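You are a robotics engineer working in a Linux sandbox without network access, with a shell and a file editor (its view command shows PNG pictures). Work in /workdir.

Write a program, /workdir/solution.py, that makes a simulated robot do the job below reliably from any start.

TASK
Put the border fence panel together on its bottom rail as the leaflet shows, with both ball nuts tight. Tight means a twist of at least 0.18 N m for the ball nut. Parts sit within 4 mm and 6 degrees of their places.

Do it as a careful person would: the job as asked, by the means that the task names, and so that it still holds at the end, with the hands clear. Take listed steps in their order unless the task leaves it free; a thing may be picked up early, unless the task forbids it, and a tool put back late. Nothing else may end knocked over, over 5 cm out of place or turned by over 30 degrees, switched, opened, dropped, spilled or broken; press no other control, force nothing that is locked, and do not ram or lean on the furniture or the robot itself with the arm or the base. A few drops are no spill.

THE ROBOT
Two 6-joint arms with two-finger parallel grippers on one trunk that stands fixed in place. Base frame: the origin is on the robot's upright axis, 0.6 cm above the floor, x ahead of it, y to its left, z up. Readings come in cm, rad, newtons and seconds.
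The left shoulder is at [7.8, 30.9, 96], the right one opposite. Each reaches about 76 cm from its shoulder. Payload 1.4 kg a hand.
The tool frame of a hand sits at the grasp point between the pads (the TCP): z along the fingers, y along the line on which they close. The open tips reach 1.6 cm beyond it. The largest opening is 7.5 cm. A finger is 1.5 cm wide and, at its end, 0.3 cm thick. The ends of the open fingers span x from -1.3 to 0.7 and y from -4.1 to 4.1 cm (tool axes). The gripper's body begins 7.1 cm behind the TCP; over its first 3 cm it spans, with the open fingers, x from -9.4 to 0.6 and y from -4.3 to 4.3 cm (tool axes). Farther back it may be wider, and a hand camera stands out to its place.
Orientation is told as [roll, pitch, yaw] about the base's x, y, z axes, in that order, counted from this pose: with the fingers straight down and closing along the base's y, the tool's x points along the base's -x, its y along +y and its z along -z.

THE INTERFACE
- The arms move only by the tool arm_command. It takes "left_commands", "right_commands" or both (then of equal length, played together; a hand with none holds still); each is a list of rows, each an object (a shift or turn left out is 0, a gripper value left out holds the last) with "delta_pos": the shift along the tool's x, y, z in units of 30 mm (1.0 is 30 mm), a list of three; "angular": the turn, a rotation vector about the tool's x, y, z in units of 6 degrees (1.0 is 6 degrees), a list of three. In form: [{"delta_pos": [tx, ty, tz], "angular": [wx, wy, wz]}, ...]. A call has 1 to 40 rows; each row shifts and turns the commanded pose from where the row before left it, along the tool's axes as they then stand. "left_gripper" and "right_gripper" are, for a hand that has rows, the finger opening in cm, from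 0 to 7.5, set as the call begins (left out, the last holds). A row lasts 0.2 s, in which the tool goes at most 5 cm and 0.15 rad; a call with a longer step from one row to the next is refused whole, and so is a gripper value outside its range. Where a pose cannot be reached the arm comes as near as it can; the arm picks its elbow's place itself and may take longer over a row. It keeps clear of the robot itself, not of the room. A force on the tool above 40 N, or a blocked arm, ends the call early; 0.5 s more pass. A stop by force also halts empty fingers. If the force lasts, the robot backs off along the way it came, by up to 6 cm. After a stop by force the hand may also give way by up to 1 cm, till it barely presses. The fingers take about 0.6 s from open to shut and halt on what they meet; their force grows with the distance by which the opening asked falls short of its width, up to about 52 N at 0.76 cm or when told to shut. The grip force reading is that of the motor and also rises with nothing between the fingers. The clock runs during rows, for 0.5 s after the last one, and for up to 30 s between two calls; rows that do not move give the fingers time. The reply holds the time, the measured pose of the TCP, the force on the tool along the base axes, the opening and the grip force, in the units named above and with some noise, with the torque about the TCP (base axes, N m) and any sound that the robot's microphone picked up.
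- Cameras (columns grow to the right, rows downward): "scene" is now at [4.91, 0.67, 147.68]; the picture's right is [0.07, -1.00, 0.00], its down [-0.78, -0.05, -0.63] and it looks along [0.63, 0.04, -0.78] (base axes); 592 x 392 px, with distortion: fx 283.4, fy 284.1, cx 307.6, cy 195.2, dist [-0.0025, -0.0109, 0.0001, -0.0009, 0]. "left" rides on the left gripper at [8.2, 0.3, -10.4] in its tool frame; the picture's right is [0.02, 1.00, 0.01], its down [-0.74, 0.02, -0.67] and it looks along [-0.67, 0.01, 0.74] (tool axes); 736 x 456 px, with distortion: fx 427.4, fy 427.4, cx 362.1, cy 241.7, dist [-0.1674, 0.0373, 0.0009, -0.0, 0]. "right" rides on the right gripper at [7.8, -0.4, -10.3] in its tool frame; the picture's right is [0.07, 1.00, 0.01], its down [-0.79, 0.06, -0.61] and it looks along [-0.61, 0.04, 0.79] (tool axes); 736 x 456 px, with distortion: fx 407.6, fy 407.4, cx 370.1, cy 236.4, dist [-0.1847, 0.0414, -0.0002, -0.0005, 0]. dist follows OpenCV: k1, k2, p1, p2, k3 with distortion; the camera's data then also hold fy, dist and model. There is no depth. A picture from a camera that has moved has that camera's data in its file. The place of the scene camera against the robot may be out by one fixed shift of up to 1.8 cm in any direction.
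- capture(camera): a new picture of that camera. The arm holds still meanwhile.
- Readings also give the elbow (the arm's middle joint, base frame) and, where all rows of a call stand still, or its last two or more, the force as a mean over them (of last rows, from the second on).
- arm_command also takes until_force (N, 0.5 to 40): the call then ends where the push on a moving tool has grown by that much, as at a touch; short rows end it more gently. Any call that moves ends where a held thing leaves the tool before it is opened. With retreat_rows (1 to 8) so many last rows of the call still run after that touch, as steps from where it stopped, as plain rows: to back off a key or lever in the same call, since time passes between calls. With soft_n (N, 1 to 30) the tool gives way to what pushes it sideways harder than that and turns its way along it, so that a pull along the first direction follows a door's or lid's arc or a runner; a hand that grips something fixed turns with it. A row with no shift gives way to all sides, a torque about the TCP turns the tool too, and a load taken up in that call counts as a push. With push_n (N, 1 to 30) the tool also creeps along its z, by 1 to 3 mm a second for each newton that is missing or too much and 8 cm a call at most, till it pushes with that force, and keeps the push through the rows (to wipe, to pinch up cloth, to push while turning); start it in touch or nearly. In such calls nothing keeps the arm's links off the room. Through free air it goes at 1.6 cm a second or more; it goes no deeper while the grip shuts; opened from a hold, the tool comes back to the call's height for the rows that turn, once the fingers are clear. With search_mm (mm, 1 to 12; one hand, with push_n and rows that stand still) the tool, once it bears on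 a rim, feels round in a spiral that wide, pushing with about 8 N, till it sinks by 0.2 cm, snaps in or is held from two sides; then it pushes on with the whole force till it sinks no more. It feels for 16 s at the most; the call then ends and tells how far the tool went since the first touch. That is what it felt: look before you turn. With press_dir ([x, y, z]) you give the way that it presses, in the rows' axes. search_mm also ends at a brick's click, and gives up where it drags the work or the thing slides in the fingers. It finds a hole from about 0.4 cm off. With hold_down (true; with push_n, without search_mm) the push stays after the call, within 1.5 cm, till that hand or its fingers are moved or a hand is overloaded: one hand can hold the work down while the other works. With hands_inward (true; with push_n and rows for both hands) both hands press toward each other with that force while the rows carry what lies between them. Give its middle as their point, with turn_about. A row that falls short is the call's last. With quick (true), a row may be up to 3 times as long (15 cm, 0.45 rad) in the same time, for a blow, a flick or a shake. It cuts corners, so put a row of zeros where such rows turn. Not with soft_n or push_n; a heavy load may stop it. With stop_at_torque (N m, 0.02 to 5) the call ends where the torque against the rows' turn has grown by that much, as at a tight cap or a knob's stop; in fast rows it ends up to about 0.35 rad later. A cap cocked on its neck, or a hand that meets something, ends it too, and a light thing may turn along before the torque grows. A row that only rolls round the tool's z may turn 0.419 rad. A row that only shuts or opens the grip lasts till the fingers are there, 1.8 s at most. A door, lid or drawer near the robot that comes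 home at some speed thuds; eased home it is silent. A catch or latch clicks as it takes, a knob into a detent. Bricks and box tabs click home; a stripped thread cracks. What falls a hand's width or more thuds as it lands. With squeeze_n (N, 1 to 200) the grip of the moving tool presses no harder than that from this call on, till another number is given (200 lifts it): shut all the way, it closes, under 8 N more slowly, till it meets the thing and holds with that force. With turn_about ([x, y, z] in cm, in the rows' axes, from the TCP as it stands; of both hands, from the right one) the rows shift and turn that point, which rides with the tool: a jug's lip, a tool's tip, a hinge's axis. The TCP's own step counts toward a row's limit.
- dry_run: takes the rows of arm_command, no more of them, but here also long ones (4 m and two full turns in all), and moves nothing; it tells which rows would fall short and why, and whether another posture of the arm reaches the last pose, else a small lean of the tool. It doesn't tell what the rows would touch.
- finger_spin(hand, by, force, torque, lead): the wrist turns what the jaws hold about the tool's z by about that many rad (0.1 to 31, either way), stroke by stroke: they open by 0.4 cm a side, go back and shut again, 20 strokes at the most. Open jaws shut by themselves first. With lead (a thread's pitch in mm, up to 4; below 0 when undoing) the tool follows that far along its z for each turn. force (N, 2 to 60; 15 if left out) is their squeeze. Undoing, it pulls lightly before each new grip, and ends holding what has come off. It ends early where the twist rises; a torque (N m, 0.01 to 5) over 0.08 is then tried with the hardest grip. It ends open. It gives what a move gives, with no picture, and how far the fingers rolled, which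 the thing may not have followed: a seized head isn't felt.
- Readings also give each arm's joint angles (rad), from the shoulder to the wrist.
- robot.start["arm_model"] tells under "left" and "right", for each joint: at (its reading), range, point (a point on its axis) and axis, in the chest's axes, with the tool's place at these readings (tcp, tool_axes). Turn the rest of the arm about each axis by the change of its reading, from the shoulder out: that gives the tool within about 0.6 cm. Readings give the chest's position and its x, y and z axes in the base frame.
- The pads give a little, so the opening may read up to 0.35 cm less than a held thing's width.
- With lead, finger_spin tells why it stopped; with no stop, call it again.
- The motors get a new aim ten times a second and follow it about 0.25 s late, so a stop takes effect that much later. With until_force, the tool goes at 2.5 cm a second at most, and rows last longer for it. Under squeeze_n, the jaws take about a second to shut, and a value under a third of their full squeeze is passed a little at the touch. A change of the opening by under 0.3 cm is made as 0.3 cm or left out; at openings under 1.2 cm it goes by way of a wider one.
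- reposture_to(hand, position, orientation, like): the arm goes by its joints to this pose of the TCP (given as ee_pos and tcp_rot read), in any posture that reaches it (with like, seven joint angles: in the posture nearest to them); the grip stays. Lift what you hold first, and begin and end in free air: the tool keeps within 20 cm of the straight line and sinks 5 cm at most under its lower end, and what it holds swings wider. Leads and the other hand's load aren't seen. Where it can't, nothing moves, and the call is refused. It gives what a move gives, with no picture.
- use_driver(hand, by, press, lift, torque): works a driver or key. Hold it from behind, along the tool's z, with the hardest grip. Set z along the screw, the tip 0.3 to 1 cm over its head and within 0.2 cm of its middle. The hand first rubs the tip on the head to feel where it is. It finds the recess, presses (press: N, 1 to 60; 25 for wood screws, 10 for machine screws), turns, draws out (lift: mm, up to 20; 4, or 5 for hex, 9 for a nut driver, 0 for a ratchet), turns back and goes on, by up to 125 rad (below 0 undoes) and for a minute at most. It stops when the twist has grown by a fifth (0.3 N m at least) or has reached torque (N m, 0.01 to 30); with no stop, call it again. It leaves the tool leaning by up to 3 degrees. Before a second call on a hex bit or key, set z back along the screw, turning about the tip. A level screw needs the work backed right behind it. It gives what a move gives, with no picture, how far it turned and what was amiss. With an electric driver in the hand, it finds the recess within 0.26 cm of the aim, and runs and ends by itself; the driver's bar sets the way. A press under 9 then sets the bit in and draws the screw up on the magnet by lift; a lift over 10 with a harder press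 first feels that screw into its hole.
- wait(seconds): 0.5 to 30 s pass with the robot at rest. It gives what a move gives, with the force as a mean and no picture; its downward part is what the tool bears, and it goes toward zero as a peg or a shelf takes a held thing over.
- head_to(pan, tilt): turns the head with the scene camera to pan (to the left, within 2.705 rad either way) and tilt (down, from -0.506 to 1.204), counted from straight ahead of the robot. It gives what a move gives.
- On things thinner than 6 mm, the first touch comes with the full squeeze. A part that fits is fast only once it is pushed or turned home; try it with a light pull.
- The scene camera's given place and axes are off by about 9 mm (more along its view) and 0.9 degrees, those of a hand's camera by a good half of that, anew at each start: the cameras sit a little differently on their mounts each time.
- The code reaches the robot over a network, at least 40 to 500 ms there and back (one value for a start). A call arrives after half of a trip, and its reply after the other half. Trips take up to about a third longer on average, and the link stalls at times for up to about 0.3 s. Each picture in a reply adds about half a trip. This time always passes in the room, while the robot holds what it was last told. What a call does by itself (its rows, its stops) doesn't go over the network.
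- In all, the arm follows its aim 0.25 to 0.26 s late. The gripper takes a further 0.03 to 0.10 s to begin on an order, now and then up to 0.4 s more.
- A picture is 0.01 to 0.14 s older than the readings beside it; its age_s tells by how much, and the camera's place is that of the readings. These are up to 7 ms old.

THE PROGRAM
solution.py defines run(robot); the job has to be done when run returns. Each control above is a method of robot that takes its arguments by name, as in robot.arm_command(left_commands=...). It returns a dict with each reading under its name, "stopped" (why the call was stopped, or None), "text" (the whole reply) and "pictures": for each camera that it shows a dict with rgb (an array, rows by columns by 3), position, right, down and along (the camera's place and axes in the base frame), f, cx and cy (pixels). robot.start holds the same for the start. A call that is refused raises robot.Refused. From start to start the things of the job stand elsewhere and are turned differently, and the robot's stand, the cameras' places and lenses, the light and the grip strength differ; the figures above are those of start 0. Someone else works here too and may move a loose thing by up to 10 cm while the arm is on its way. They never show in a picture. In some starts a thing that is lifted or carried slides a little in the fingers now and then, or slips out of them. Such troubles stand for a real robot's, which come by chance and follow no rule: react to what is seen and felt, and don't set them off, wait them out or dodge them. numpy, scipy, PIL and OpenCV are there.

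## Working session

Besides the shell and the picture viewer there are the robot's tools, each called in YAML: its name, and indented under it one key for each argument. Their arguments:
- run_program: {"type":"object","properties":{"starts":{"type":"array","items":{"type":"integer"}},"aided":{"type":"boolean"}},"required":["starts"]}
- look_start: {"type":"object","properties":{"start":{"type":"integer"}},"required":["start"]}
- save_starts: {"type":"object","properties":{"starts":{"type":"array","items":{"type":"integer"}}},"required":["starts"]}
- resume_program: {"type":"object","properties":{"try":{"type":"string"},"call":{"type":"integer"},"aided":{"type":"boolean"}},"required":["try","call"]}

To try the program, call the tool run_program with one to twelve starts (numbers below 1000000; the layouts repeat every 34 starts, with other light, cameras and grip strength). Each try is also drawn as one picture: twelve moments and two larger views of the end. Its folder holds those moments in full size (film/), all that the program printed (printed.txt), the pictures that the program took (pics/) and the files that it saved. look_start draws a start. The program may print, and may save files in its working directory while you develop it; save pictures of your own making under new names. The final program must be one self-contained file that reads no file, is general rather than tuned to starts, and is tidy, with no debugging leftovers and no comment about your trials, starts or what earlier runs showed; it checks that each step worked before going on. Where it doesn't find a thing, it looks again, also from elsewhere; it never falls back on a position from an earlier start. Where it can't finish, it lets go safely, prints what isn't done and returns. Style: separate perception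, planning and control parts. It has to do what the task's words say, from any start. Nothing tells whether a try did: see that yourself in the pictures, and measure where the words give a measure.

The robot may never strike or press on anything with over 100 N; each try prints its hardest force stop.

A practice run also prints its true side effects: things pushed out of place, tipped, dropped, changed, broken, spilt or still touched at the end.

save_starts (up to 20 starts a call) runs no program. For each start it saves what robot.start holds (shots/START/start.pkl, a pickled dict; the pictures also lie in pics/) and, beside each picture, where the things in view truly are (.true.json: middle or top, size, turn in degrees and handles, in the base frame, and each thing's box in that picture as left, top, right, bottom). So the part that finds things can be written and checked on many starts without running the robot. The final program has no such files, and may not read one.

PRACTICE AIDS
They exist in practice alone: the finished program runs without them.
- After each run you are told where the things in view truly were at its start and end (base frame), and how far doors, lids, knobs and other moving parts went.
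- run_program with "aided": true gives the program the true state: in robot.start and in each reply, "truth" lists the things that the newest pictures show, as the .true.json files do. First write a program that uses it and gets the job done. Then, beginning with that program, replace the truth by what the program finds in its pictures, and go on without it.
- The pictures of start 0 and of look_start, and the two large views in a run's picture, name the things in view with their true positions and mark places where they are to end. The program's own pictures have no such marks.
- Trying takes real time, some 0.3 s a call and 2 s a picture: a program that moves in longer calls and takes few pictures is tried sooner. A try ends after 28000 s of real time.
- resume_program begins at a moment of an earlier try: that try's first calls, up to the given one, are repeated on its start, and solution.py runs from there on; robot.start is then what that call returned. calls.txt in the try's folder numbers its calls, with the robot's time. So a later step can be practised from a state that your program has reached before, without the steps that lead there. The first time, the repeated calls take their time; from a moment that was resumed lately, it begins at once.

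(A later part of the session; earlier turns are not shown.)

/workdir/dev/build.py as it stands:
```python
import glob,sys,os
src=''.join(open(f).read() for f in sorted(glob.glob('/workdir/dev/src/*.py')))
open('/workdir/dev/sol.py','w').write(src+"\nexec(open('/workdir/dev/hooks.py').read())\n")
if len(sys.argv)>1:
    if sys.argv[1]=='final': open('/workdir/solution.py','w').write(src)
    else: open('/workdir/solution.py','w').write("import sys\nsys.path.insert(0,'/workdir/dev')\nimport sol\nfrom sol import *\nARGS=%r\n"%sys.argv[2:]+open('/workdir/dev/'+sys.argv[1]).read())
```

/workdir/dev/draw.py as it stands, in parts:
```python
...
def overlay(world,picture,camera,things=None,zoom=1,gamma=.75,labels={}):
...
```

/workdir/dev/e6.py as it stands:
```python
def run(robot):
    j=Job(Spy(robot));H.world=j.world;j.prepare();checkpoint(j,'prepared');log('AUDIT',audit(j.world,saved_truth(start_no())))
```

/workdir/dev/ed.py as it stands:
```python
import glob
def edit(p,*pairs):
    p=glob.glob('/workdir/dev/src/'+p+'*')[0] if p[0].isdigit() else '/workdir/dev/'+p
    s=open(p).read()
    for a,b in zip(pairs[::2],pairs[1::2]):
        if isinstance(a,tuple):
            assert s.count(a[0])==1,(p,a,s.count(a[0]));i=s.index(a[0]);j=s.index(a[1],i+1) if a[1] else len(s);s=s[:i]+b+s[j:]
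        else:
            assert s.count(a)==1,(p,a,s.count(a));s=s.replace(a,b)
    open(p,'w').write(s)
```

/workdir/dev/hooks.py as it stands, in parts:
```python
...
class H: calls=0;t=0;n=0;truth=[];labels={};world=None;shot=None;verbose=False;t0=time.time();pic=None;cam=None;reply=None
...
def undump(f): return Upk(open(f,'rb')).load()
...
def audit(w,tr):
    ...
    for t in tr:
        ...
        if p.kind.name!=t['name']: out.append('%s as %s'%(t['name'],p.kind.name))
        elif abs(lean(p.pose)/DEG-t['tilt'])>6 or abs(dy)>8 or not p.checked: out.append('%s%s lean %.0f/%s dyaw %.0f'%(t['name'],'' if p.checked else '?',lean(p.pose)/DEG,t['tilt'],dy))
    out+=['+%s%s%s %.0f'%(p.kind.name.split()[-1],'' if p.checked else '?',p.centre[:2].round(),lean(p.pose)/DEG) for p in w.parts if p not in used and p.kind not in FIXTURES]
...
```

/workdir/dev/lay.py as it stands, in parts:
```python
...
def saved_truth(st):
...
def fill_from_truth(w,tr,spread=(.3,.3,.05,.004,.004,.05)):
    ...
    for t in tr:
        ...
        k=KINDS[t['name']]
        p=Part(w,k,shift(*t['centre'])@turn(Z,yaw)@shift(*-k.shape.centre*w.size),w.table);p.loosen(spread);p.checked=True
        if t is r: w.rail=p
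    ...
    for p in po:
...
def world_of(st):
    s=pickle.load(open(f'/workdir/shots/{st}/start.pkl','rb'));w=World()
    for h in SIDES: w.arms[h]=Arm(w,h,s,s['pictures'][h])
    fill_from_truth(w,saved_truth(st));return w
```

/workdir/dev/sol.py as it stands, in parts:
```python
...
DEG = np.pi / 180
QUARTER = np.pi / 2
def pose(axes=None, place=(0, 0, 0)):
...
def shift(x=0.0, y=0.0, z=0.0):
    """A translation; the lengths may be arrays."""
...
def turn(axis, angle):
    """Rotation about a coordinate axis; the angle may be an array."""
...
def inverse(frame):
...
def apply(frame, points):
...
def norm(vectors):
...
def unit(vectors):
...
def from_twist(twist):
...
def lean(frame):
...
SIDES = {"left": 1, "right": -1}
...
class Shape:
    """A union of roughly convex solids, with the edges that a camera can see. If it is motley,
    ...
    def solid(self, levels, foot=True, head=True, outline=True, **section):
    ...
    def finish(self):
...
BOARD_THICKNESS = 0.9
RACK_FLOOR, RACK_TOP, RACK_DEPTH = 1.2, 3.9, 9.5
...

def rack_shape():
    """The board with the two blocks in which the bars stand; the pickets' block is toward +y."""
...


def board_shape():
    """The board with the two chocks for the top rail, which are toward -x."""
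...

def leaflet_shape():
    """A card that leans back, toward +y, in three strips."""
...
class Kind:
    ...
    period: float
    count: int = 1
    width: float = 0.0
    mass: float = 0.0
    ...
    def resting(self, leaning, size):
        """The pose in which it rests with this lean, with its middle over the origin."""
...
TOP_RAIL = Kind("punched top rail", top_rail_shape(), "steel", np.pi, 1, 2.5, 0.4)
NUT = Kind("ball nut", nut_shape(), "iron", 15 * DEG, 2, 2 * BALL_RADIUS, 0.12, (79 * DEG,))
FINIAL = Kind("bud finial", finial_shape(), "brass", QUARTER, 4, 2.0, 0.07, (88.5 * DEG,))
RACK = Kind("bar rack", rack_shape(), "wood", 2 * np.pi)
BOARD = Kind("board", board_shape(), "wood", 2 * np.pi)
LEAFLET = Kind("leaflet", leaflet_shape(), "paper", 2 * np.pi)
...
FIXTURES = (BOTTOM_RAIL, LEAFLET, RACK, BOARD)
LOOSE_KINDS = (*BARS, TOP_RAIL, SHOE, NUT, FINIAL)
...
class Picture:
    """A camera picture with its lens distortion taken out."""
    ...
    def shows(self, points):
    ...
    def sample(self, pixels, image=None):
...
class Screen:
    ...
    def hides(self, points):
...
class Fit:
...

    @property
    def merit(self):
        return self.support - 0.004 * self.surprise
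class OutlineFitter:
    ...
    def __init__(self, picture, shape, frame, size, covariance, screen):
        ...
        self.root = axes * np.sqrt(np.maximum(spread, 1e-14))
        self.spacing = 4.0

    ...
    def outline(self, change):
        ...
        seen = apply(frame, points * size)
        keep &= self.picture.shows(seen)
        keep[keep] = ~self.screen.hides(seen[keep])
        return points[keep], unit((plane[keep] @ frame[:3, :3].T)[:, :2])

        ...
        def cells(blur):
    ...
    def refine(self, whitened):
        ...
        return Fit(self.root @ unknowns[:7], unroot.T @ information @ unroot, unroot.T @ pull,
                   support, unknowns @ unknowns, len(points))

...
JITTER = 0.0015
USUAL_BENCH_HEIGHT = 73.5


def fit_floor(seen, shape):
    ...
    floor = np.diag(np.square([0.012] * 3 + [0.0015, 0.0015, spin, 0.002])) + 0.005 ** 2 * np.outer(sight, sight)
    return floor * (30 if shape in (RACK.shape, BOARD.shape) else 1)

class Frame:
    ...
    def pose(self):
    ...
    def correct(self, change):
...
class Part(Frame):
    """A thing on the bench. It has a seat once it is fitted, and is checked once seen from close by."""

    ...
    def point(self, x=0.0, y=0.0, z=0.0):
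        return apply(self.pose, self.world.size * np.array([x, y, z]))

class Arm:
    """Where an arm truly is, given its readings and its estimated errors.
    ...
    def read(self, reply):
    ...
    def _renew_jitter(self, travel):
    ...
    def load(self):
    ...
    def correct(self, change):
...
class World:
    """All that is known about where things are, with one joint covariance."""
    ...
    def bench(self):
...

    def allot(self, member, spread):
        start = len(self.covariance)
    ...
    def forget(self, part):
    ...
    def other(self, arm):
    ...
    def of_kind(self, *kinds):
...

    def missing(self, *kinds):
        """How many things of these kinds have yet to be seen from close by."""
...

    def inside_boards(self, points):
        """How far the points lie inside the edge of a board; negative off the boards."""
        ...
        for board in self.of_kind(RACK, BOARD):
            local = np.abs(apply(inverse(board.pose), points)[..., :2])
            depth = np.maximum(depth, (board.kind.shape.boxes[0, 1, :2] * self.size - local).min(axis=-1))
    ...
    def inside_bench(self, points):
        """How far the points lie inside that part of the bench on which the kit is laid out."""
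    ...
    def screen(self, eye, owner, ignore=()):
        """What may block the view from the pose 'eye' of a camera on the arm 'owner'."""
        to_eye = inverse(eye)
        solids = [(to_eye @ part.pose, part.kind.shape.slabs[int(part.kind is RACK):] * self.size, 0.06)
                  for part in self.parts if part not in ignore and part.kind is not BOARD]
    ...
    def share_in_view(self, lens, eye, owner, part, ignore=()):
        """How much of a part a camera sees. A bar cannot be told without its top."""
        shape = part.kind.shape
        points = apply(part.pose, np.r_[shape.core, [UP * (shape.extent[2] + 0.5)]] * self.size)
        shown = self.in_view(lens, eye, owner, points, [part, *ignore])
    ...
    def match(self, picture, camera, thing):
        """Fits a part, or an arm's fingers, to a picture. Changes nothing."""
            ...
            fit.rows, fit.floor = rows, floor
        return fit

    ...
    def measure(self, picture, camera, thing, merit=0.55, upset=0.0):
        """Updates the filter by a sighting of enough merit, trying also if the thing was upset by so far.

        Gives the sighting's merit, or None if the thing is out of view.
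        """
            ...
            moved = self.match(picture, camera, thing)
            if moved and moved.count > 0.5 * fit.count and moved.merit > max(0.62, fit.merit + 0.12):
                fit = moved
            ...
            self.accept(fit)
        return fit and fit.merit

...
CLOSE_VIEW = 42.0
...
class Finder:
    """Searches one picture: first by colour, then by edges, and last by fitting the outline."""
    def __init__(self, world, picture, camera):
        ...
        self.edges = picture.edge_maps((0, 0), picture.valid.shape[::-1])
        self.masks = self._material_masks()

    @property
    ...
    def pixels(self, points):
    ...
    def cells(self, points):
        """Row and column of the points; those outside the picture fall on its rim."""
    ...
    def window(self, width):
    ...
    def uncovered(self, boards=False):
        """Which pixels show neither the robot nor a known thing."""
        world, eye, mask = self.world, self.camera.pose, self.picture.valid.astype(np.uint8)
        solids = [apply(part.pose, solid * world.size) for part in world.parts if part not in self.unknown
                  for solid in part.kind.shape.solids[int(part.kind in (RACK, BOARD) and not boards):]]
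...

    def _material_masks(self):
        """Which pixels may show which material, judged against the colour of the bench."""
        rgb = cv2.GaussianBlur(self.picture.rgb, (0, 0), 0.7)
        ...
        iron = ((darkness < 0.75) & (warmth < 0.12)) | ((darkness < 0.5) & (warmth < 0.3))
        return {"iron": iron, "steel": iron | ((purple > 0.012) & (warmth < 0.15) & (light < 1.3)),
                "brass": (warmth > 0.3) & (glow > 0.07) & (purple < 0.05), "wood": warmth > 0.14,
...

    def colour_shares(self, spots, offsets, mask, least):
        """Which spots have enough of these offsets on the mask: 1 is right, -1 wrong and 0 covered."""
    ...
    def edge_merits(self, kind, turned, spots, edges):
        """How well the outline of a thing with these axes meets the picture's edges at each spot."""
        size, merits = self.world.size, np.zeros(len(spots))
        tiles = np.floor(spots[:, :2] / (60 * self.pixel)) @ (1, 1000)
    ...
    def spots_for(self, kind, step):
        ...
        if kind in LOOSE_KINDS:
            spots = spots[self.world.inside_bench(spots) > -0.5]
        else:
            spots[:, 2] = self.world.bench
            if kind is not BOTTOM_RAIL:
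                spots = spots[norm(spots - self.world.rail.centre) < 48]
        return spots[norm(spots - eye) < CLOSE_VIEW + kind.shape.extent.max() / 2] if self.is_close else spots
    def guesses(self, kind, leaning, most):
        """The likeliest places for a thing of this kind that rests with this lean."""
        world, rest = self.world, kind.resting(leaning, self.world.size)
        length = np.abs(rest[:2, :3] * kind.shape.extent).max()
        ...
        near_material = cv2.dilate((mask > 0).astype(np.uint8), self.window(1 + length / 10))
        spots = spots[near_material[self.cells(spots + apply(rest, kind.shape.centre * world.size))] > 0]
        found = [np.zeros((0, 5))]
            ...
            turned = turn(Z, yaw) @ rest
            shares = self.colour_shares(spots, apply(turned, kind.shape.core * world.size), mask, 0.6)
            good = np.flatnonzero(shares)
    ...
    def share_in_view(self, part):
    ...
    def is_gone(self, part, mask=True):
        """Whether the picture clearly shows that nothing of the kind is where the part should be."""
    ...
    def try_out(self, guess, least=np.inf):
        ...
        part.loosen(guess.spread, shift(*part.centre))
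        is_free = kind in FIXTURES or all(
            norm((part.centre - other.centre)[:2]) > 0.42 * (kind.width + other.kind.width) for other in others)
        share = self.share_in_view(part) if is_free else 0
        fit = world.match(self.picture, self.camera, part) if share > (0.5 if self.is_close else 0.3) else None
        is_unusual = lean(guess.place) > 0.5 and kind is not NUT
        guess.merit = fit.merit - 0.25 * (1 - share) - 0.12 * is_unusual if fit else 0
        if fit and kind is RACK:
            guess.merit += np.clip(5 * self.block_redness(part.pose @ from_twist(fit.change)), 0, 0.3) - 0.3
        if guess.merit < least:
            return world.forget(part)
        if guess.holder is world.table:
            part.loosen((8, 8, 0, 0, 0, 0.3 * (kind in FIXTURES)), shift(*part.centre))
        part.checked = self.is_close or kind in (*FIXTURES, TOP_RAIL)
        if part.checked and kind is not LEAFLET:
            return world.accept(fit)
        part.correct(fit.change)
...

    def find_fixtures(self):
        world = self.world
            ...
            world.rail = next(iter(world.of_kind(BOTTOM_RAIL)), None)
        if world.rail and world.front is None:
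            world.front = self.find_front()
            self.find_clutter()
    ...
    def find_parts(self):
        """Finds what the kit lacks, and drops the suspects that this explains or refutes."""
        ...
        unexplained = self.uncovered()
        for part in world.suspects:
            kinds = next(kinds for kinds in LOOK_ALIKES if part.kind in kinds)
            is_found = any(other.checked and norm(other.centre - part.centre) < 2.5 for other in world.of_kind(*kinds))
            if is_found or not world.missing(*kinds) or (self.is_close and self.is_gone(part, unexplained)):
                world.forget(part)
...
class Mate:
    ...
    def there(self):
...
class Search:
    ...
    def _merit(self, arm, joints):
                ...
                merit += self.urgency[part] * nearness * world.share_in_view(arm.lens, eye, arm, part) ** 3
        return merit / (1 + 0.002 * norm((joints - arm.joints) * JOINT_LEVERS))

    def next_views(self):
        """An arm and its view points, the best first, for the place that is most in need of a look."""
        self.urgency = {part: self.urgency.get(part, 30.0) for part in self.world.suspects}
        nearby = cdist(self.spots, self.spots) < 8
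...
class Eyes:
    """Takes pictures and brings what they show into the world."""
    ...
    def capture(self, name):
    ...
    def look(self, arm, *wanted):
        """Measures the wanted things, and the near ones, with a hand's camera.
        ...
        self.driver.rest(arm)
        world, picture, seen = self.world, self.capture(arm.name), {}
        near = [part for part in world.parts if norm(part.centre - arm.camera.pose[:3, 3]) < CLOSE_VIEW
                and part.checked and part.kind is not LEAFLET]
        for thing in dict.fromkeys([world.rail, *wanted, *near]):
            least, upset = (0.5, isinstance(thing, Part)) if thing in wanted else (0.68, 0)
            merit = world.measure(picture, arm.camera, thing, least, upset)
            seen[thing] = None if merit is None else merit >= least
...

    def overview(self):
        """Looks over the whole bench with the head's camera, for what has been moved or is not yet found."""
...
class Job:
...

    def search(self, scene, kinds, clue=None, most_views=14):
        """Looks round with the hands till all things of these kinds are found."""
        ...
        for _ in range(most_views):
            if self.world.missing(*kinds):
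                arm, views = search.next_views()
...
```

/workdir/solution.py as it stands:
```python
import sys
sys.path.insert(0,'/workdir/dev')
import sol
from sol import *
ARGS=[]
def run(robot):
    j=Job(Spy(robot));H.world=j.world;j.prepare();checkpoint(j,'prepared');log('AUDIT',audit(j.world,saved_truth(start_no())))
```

```bash
cd /workdir/dev; export OMP_NUM_THREADS=1; sed -i -E 's/\b(part|thing|board|load|base|self|th)\.kind\.shape/\1.shape/g' src/[345678]*.py draw.py; python3 - <<'E'
from ed import edit
edit('10',('def rack_shape','def leaflet_shape'),'''def board_shape(reach=(13.2, 13.8, 13.2, 13.8), is_rack=False):
    """A board that reaches so far toward +x, +y, -x and -y. The rack has two blocks in which the
    bars stand, the pickets' toward +y. Its depth varies, so of its board only the sides are fitted."""
    right, back, left, front = reach
    levels = [(z, (right + left) / 2, (back + front) / 2) for z in (0, BOARD_THICKNESS)]
    shape = Shape(is_motley=True).solid(levels, x=(right - left) / 2, y=(back - front) / 2)
    if is_rack:
        shape.normals[np.ptp(shape.ends[..., 0], axis=1) > 0] = 0
        for y, halves in ((0, (7.0, 1.9)), (RACK_DEPTH, (11.6, 1.5))):
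            shape.solid([(BOARD_THICKNESS, *halves), (RACK_TOP, *halves)], foot=False, y=y)
    return shape.finish()


''','rack_shape(), "wood"','board_shape((13.15, 13.0, 13.15, 12.0), is_rack=True), "wood"')
edit('20','    count: int\n','    shown: float\n','self.spacing = 4.0','self.spacing, self.shown = 4.0, 0.0',
'''        keep &= self.picture.shows(seen)
        keep[keep] = ~self.screen.hides(seen[keep])
''','''        whole = keep.sum()
        keep &= self.picture.shows(seen)
        keep[keep] = ~self.screen.hides(seen[keep])
        self.shown = keep.sum() / max(whole, 1)
''','unknowns @ unknowns, len(points))','unknowns @ unknowns, self.shown)')
edit('30','(30 if shape in (RACK.shape, BOARD.shape) else 1)','(30 if shape.is_motley else 1)',
('    """A thing on the bench. It has','    @property\n    def centre'),'''    """A thing on the bench. It has a seat once it is fitted.

    A loose part is only a suspect till a hand has seen it, and is sure once seen from a second side.
    """

    def __init__(self, world, kind, place, parent):
        super().__init__(world, inverse(parent.pose) @ place, np.zeros(6), parent)
        self.kind, self.shape, self.seat = kind, kind.shape, None
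        self.certainty, self.first_bearing = SURE if kind in FIXTURES else SUSPECT, None
        world.parts.append(self)

    def note_sighting(self, camera):
        bearing = unit(camera.pose[:3, 3] - self.centre)
        if self.certainty == SUSPECT:
            self.certainty, self.first_bearing = SEEN, bearing
        elif self.certainty == SEEN and bearing @ self.first_bearing < NEW_SIDE:
            self.certainty = SURE

''','USUAL_BENCH_HEIGHT = 73.5\n','USUAL_BENCH_HEIGHT = 74.0\nSUSPECT, SEEN, SURE = 0, 1, 2\nNEW_SIDE = np.cos(14 * DEG)\n',
('    def missing(self','    def inside_boards'),'''    def missing(self, *kinds, certainty=SEEN):
        return sum(kind.count for kind in kinds) - sum(part.certainty >= certainty for part in self.of_kind(*kinds))

    @property
    def suspects(self):
        return [part for part in self.parts if part.certainty == SUSPECT]

''','board.shape.boxes[0, 1, :2] * self.size - local).min(axis=-1))','np.minimum(high - local, local - low)).min(axis=-1))',
'local = np.abs(apply(inverse(board.pose), points)[..., :2])','local, (low, high) = apply(inverse(board.pose), points)[..., :2], board.shape.boxes[0, :, :2] * self.size',
'np.maximum(depth, (np.minimum(high - local, local - low)).min(axis=-1))','np.maximum(depth, np.minimum(high - local, local - low).min(axis=-1))',
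'moved.count > 0.5 * fit.count','moved.shown > 0.6 * fit.shown')
edit('40','''        self.masks = self._material_masks()
''','''        self.warmth, self.masks = self._colours()
''','''    def _material_masks(self):
        """Which pixels may show which material, judged against the colour of the bench."""''','''    def _colours(self):
        """How warm each pixel is and which material it may show, judged against the colour of the bench."""''',
('        return {"iron": iron','    def colour_shares'),'''        return warmth, {
            "iron": iron, "steel": iron | ((purple > 0.012) & (warmth < 0.15) & (light < 1.3)),
            "brass": (warmth > 0.3) & (glow > 0.07) & (purple < 0.05), "wood": warmth > 0.14,
            "paper": cv2.erode(darkness, self.window(8)) < 0.75,
            "bench": (np.abs(warmth) < 0.08) & (darkness > 0.6) & (light > 0.35)}

''',
('        is_free = kind in FIXTURES or all(','        if fit and kind is RACK'),'''        share = self.share_in_view(part)
        fit = world.match(self.picture, self.camera, part) if share > (0.5 if self.is_close else 0.3) else None
        guess.merit = 0
        if fit and fit.shown > 0.4:
            centre = apply(part.pose @ from_twist(fit.change), part.shape.centre * world.size)
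            if kind in FIXTURES or all(
                    norm((centre - other.centre)[:2]) > 0.42 * (kind.width + other.kind.width) for other in others):
                is_unusual = lean(guess.place) > 0.5 and kind is not NUT
                guess.merit = fit.merit - 0.3 * (1 - fit.shown) - 0.12 * is_unusual
''',
('        part.checked = self.is_close or','            return world.accept'),'''        if self.is_close or kind is TOP_RAIL:
            part.note_sighting(self.camera)
        if part.certainty and kind not in (LEAFLET, BOARD):
''','other.checked and','other.certainty and',
'''        if world.rail and world.front is None:
''','''        self.trace_boards(12)
        if world.rail and world.front is None:
''','''    def find_fixtures''','''    def _trace_side(self, board, frame, side, slack, shown):
        """How far the board reaches toward one side of a frame, and how clearly its edge shows there."""
        size, (low, high) = self.world.size, board.shape.boxes[0, :, :2]
        reach, ahead, _, behind = np.roll(np.r_[high, -low], -side) * size
        frame = frame @ turn(Z, side * QUARTER)
        height = BOARD_THICKNESS * size * (apply(inverse(frame), self.camera.pose[:3, 3])[0] < reach)
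        outs = np.arange(reach - slack, reach + slack, 0.08)
        points = apply(frame, shift(outs[:, None], np.linspace(1.5 - behind, ahead - 1.5, 30), height)[..., :3, 3])
        aside = 1.5 * self.pixel * frame[:3, 0]
        inner, outer = (self.picture.sample(self.pixels(points + each), self.warmth) for each in (-aside, aside))
        usable = shown[self.cells(points)]
        steps = ((inner - np.abs(outer)).clip(0, 0.4) * (outer < 0.6 * inner) * usable).sum(axis=1) / (usable.sum(axis=1) + 6)
        return (outs[steps.argmax()] if steps.max() > 0.07 else reach) / size, steps.max()

    def trace_boards(self, slack):
        """Finds the edges of the boards, whose sizes vary, within this distance of where they are thought to be."""
        shown = self.uncovered()
        for board in self.world.of_kind(RACK, BOARD):
            yaws = np.arange(-0.2, 0.2, 0.01) if board.kind is BOARD and not self.is_close else [0.0]
            sides = np.array([[self._trace_side(board, board.pose @ turn(Z, yaw), side, slack, shown)
                               for side in range(4)] for yaw in yaws])
            best = sides[..., 1].sum(axis=1).argmax()
            board.correct([0, 0, 0, 0, 0, yaws[best]])
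            if board.kind is RACK:
                sides[best, ::2, 0] = RACK.shape.extent[0] / 2
            board.shape = board_shape(sides[best, :, 0], board.kind is RACK)

    def find_fixtures''','self.trace_boards(12)','self.trace_boards(7)')
edit('65','part.checked and part.kind is not LEAFLET]','part.certainty and part.kind not in (LEAFLET, BOARD)]',
('            merit = world.measure(picture, arm','    def overview'),'''            fits[thing] = world.measure(picture, arm.camera, thing, least, upset)
            seen[thing] = fits[thing] and bool(fits[thing].merit >= least)
        doubtful = []
        for part in near:
            fit = fits[part]
            if fit and part.is_loose and fit.shown > 0.55:
                if fit.merit > 0.68:
                    part.note_sighting(arm.camera)
                elif part.certainty == SEEN:
                    world.forget(part)
                    seen[part] = False
                elif not seen[part]:
                    doubtful.append(part)
        if doubtful or world.missing(*LOOSE_KINDS, certainty=SURE):
            finder = Finder(world, picture, arm.camera)
            finder.trace_boards(0.8)
            self.search(finder, doubtful)
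        return seen

    def search(self, finder, doubtful):
        for part in doubtful:
            if finder.is_gone(part):
                self.world.forget(part)
        finder.find_parts()

''','world, picture, seen = self.world, self.capture(arm.name), {}','world, picture, fits, seen = self.world, self.capture(arm.name), {}, {}')
edit('40','if is_found or not world.missing(*kinds) or (self.is_close and self.is_gone(part, unexplained)):','is_spare = not world.missing(*kinds, certainty=SURE)\n            if is_found or is_spare or (self.is_close and self.is_gone(part, unexplained)):',
'''            spots = spots[self.world.inside_bench(spots) > -0.5]
''','''            spots = spots[self.world.inside_bench(spots) > -0.5]
            for leaflet in self.world.of_kind(LEAFLET):
                along, back, _ = apply(inverse(leaflet.pose), spots).T
                spots = spots[(np.abs(along) > 19) | (back < 0)]
''')
edit('55',('        for part in world.suspects:\n            nearness','        return merit /'),'''        for part, urgency in self.urgency.items():
            way = eye[:3, 3] - part.centre
            nearness = np.clip((CLOSE_VIEW - norm(way)) / 10, 0, 1)
            if nearness and (part.certainty == SUSPECT or unit(way) @ part.first_bearing < NEW_SIDE - 0.01):
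                merit += urgency * nearness * world.share_in_view(arm.lens, eye, arm, part) ** 3
''','for part in self.world.suspects}','for part in self.world.parts if part.certainty < SURE}')
edit('80','if self.world.missing(*kinds):','if self.world.missing(*kinds, certainty=SURE):','most_views=14','most_views=20')
edit('lay.py','p.checked=True','p.certainty=SURE')
s=open('hooks.py').read().replace('not p.checked','p.certainty<2').replace("'' if p.checked else '?'","'?'*(2-p.certainty)");open('hooks.py','w').write(s)
E
cat > g2.py <<'E'
# replays the pictures of a run through Eyes with a fresh world
import sys
from rawlib import *
class D:
    def rest(s,a):pass
def replay(run,last=99,out='/workdir/tmp/r'):
    st=int(run.split('start')[1]);s=pickle.load(open(f'/workdir/shots/{st}/start.pkl','rb'));w=World()
    for h in SIDES: w.arms[h]=Arm(w,h,s,s['pictures'][h])
    e=Eyes(None,w,D());os.system(f'rm -rf {out}{st}; mkdir -p {out}{st}');lg=open(f'{out}{st}/log','w')
    for i,f in enumerate(sorted(glob.glob(f'/workdir/runs/{run}/raw/*.pkl'))[:last]):
        d=undump(f);m=dict(d['meta']);m['rgb']=cv2.imdecode(d['png'],1);pic=Picture(m);e.capture=lambda n:pic;H.labels={}
        for h,a in w.arms.items():
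            b=d['world'].arms[h];a._renew_jitter(abs(a.joints-b.joints));a.joints,a.command,a.opening=b.joints,b.command,b.opening
        if d['cam']=='scene': e.overview();cam=w.head
        else: a=w.arms[d['cam']];e.look(a,*([w.rail,a] if i<9 else []));cam=a.camera
        cv2.imwrite(f'{out}{st}/p%03d.jpg'%i,overlay(w,pic,cam,labels=H.labels,zoom=1 if d['cam']!='scene' else 2))
        print(i,d['cam'],*['%s%s:%s'%('!'*(not v[0]),k.kind.name.split()[-1][:3] if hasattr(k,'kind') else 'hand',v[1]) for k,v in H.labels.items() if k in w.members],file=lg)
    print(st,audit(w,saved_truth(st)),[b.shape.extent[:2] for b in w.of_kind(RACK,BOARD)],flush=True);return w
if __name__=='__main__':
    for r in sys.argv[1:]: replay(r)
E
python3 build.py e6.py; (python3 g2.py 021_start0 021_start6 &  python3 g2.py 021_start13; FIX=1 python3 g1.py 1 2 3 7 8 21 ; wait)
```

```text
1 4+0s k 1.044/1.034 
2 3+0s k 1.023/1.019 
3 3+0s k 0.962/0.938 
7 3+0s k 0.993/0.959 
8 3+0s k 1.029/1.041 
21 3+0s k 1.021/1.000 Traceback (most recent call last):
  File "/workdir/dev/g2.py", line 20, in <module>
    for r in sys.argv[1:]: replay(r)
                           ~~~~~~^^^
  File "/workdir/dev/g2.py", line 15, in replay
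    else: a=w.arms[d['cam']];e.look(a,*([w.rail,a] if i<9 else []));cam=a.camera
                             ~~~~~~^^^^^^^^^^^^^^^^^^^^^^^^^^^^^^^^
  File "/workdir/dev/sol.py", line 2076, in look
    seen[thing] = fits[thing] and bool(fits[thing].merit >= least)
                                       ^^^^^^^^^^^^^^^^^
AttributeError: 'numpy.float64' object has no attribute 'merit'
Traceback (most recent call last):
  File "/workdir/dev/g2.py", line 20, in <module>
    for r in sys.argv[1:]: replay(r)
                           ~~~~~~^^^
  File "/workdir/dev/g2.py", line 15, in replay
    else: a=w.arms[d['cam']];e.look(a,*([w.rail,a] if i<9 else []));cam=a.camera
                             ~~~~~~^^^^^^^^^^^^^^^^^^^^^^^^^^^^^^^^
  File "/workdir/dev/sol.py", line 2076, in look
    seen[thing] = fits[thing] and bool(fits[thing].merit >= least)
                                       ^^^^^^^^^^^^^^^^^
AttributeError: 'numpy.float64' object has no attribute 'merit'
```

View /workdir/tmp/a.png

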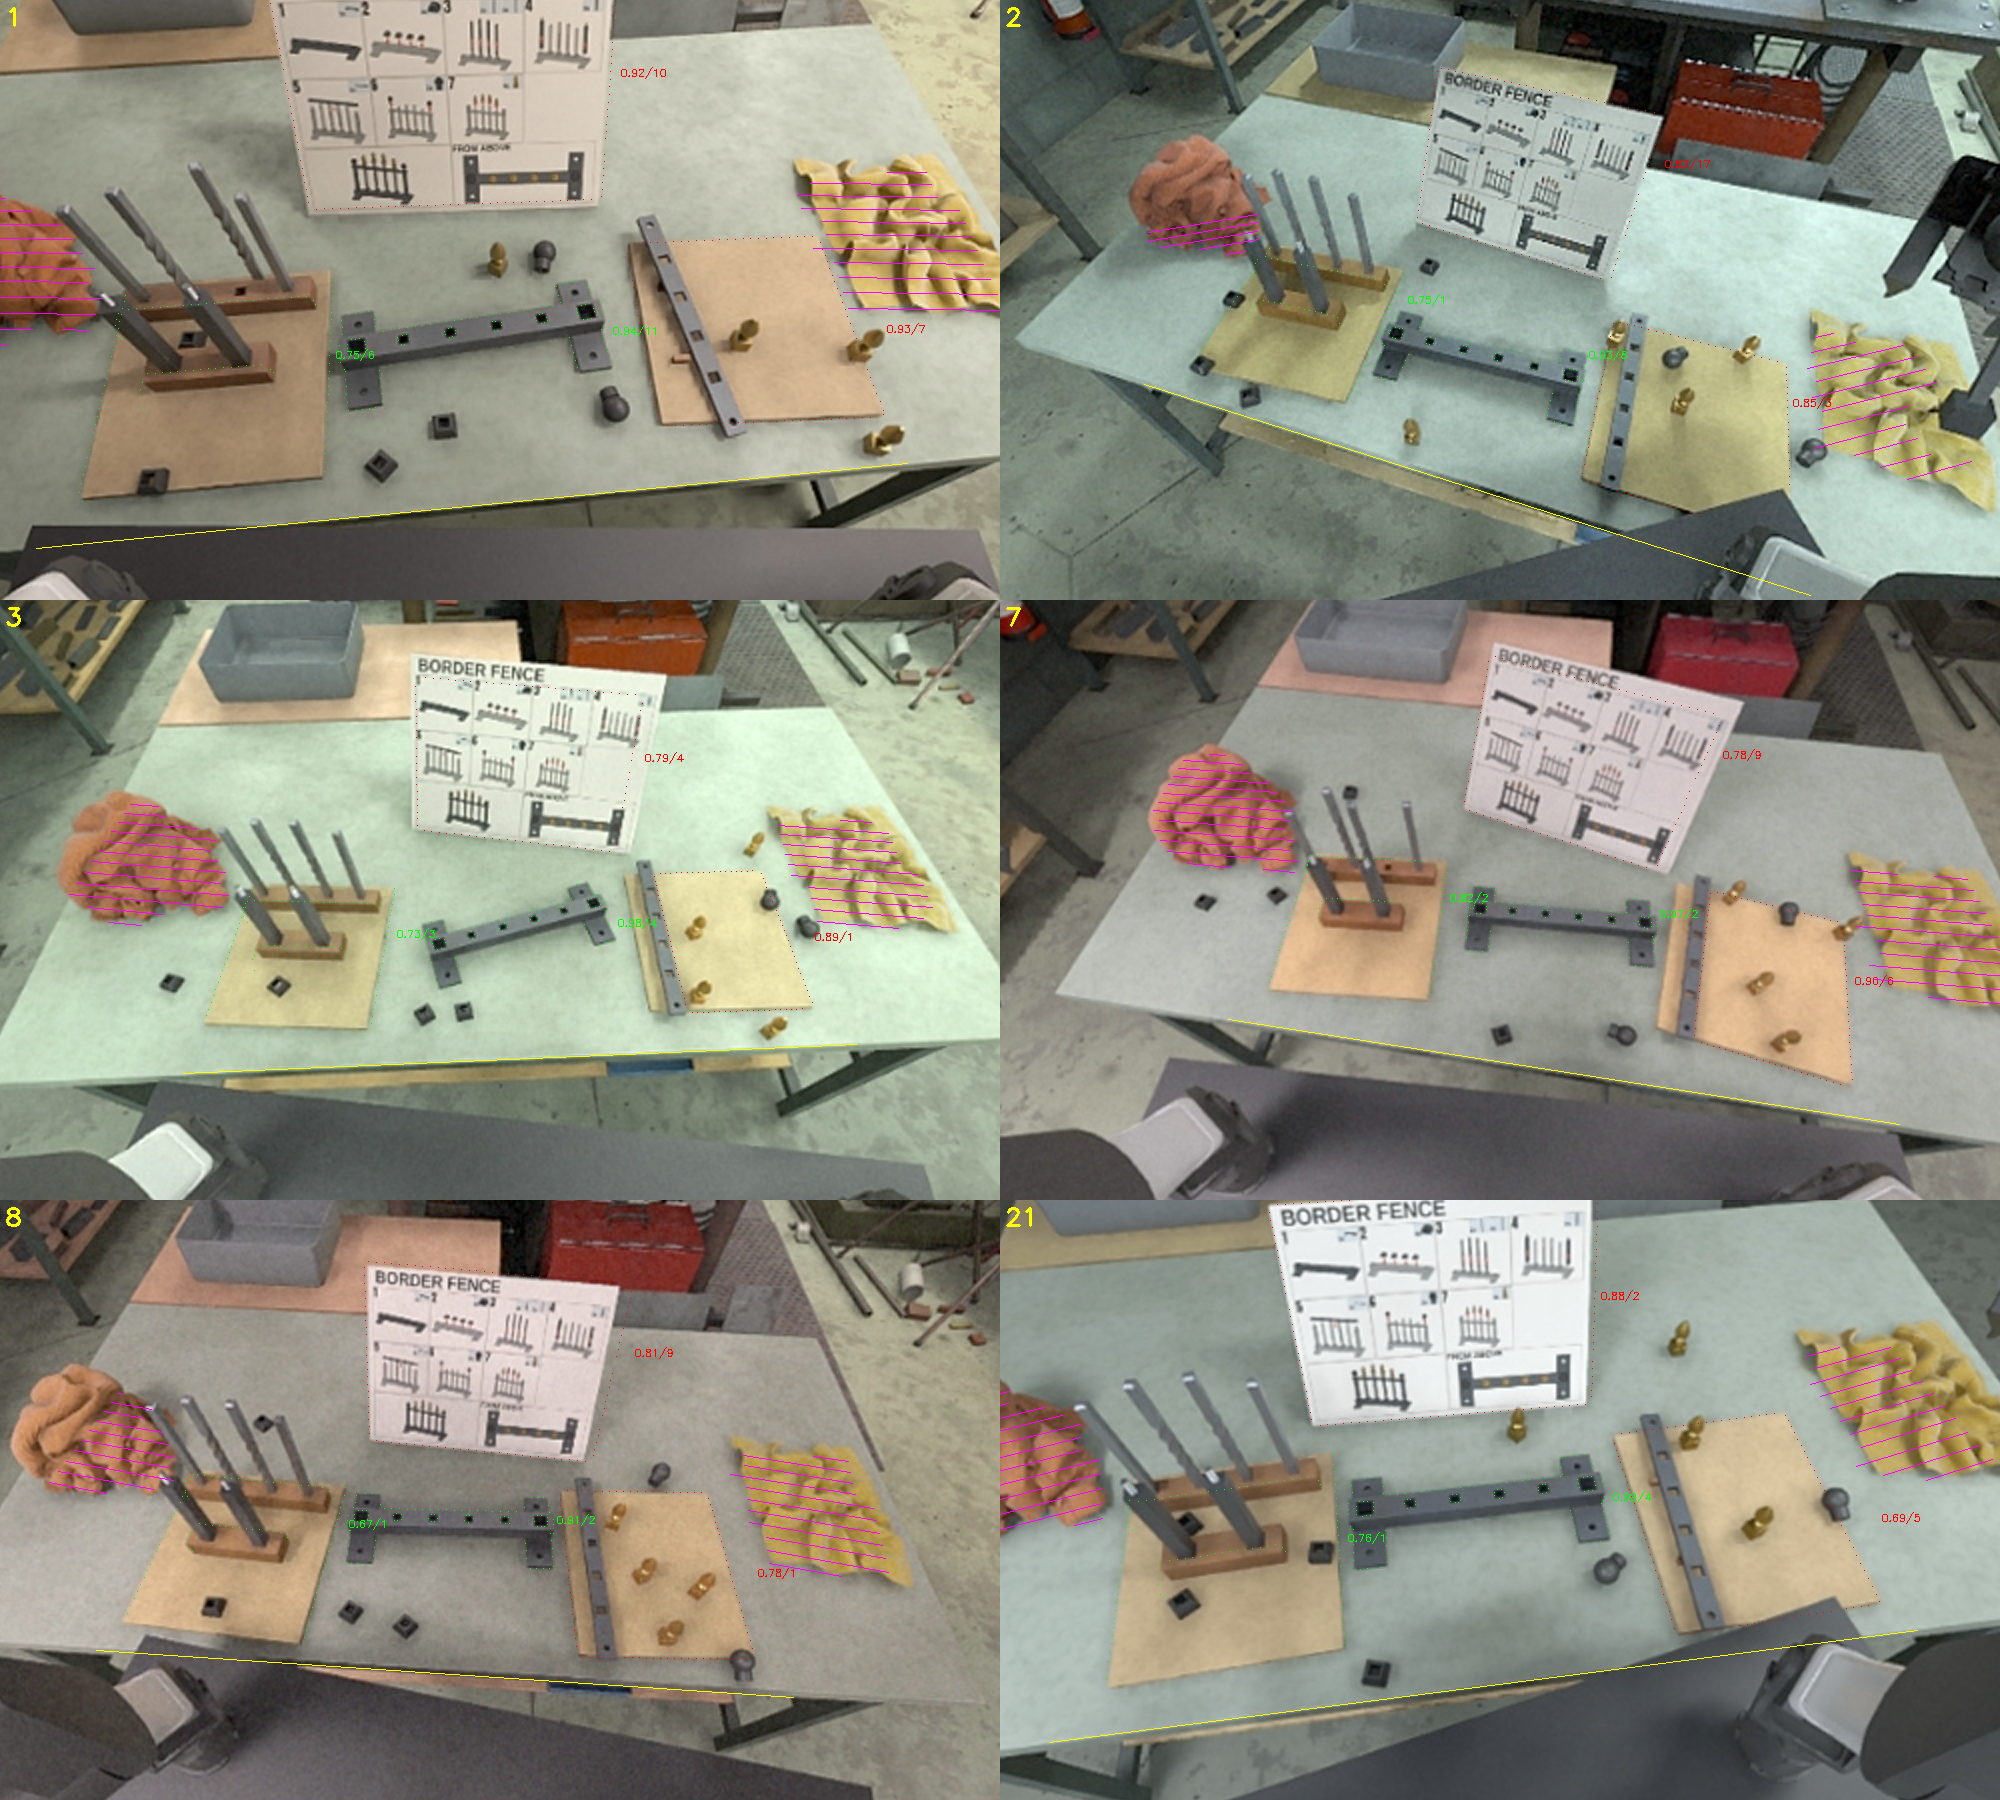

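```bash
cd /workdir/dev; export OMP_NUM_THREADS=1; python3 - <<'E'
from ed import edit
edit('30',"Gives the sighting's merit, or None","Gives the fit, or None","return fit and fit.merit","return fit",
'''    def allot(self''','''    def size_of(self, kind):
        return 1.0 if kind is LEAFLET else self.size

    def allot(self''','):] * self.size, 0.06)','):] * part.size, 0.06)','(thing.shape, self.size)','(thing.shape, thing.size)',
'+ 0.5)]] * self.size)','+ 0.5)]] * part.size)','self.world.size * np.array([x, y, z])','self.size * np.array([x, y, z])',
'''    @property
    def centre(self)''','''    @property
    def size(self):
        return self.world.size_of(self.kind)

    @property
    def centre(self)''')
edit('40','solid * world.size','solid * part.size','size, merits = self.world.size,','size, merits = self.world.size_of(kind),',
'world, rest = self.world, kind.resting(leaning, self.world.size)','world, size = self.world, self.world.size_of(kind)\n        rest = kind.resting(leaning, size)',
'kind.shape.centre * world.size','kind.shape.centre * size','kind.shape.core * world.size','kind.shape.core * size',
('        aside = 1.5 * self.pixel','        return (outs['),'''        inner, outer, beyond = (self.picture.sample(self.pixels(points + out * frame[:3, 0]), self.warmth)
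                                for out in (-1.5 * self.pixel, 1.5 * self.pixel, 4.0))
        usable = shown[self.cells(points)]
        steps = (inner - np.abs(outer)).clip(0, 0.4) * (outer < 0.6 * inner) * np.where(beyond < 0.6 * inner, 1, 0.4)
        steps = (steps * usable).sum(axis=1) / (usable.sum(axis=1) + 6)
''')
edit('50','part.shape.boxes * world.size','part.shape.boxes * part.size')
edit('draw.py','th.shape,world.size','th.shape,th.size')
E
python3 build.py e6.py; (python3 g2.py 021_start0 021_start6 &  python3 g2.py 021_start13; wait)
```

```text
0 k 0.986/0.988 worst 0.5; bud finial? lean 0/0 dyaw -0; twisted picket? lean 0/0 dyaw -0; bud finial? lean 1/0 dyaw -2; twisted picket as plain picket; bud finial? lean 0/0 dyaw -0; picket shoe? lean 0/0 dyaw -0; plain picket? lean 0/0 dyaw 1; bud finial? lean 0/0 dyaw -0; end post? lean 0/0 dyaw -0; +shoe??[ 68. -30.] 2; +nut[ 66. -21.] 79; +picket?[61. 19.] 0; +nut?[ 36. -32.] 78 [array([26.3 , 27.68]), array([25.51, 27.36])]
13 k 1.051/1.050 worst 1.1; picket shoe? lean 0/0 dyaw -0; MISS plain picket [48. 43.]; bud finial? lean 1/0 dyaw 0; picket shoe? lean 0/0 dyaw -1; twisted picket? lean 0/0 dyaw -1; picket shoe? lean 0/0 dyaw -0; MISS twisted picket [49. 31.]; picket shoe? lean 4/24 dyaw 2; plain picket? lean 0/0 dyaw -45; end post? lean 0/0 dyaw 1; MISS end post [39. 29.]; +post??[54. 34.] 0; +nut?[ 20. -26.] 79; +post?[48. 30.] 0; +picket?[49. 26.] 0; +picket?[46. 42.] 0; +nut?[ 37. -45.] 79 [array([26.3 , 28.31]), array([23.55, 26.82])]
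6 k 1.026/1.025 worst 0.3; bud finial? lean 0/0 dyaw -5; picket shoe? lean 0/0 dyaw 0; MISS twisted picket [50. 36.]; bud finial? lean 0/0 dyaw -1; twisted picket? lean 0/0 dyaw 2; bud finial? lean 0/0 dyaw 1; MISS picket shoe [54. 34.]; MISS plain picket [51. 24.]; MISS end post [41. 36.]; +post??[57. 33.] 0; +shoe??[ 72. -52.] 0; +nut??[24. 37.] 79; +nut[ 38. -18.] 79; +post?[61. 39.] 0; +picket?[48. 41.] 0; +nut?[ 59. -46.] 81 [array([26.3 , 27.96]), array([28.58, 27.21])]
```

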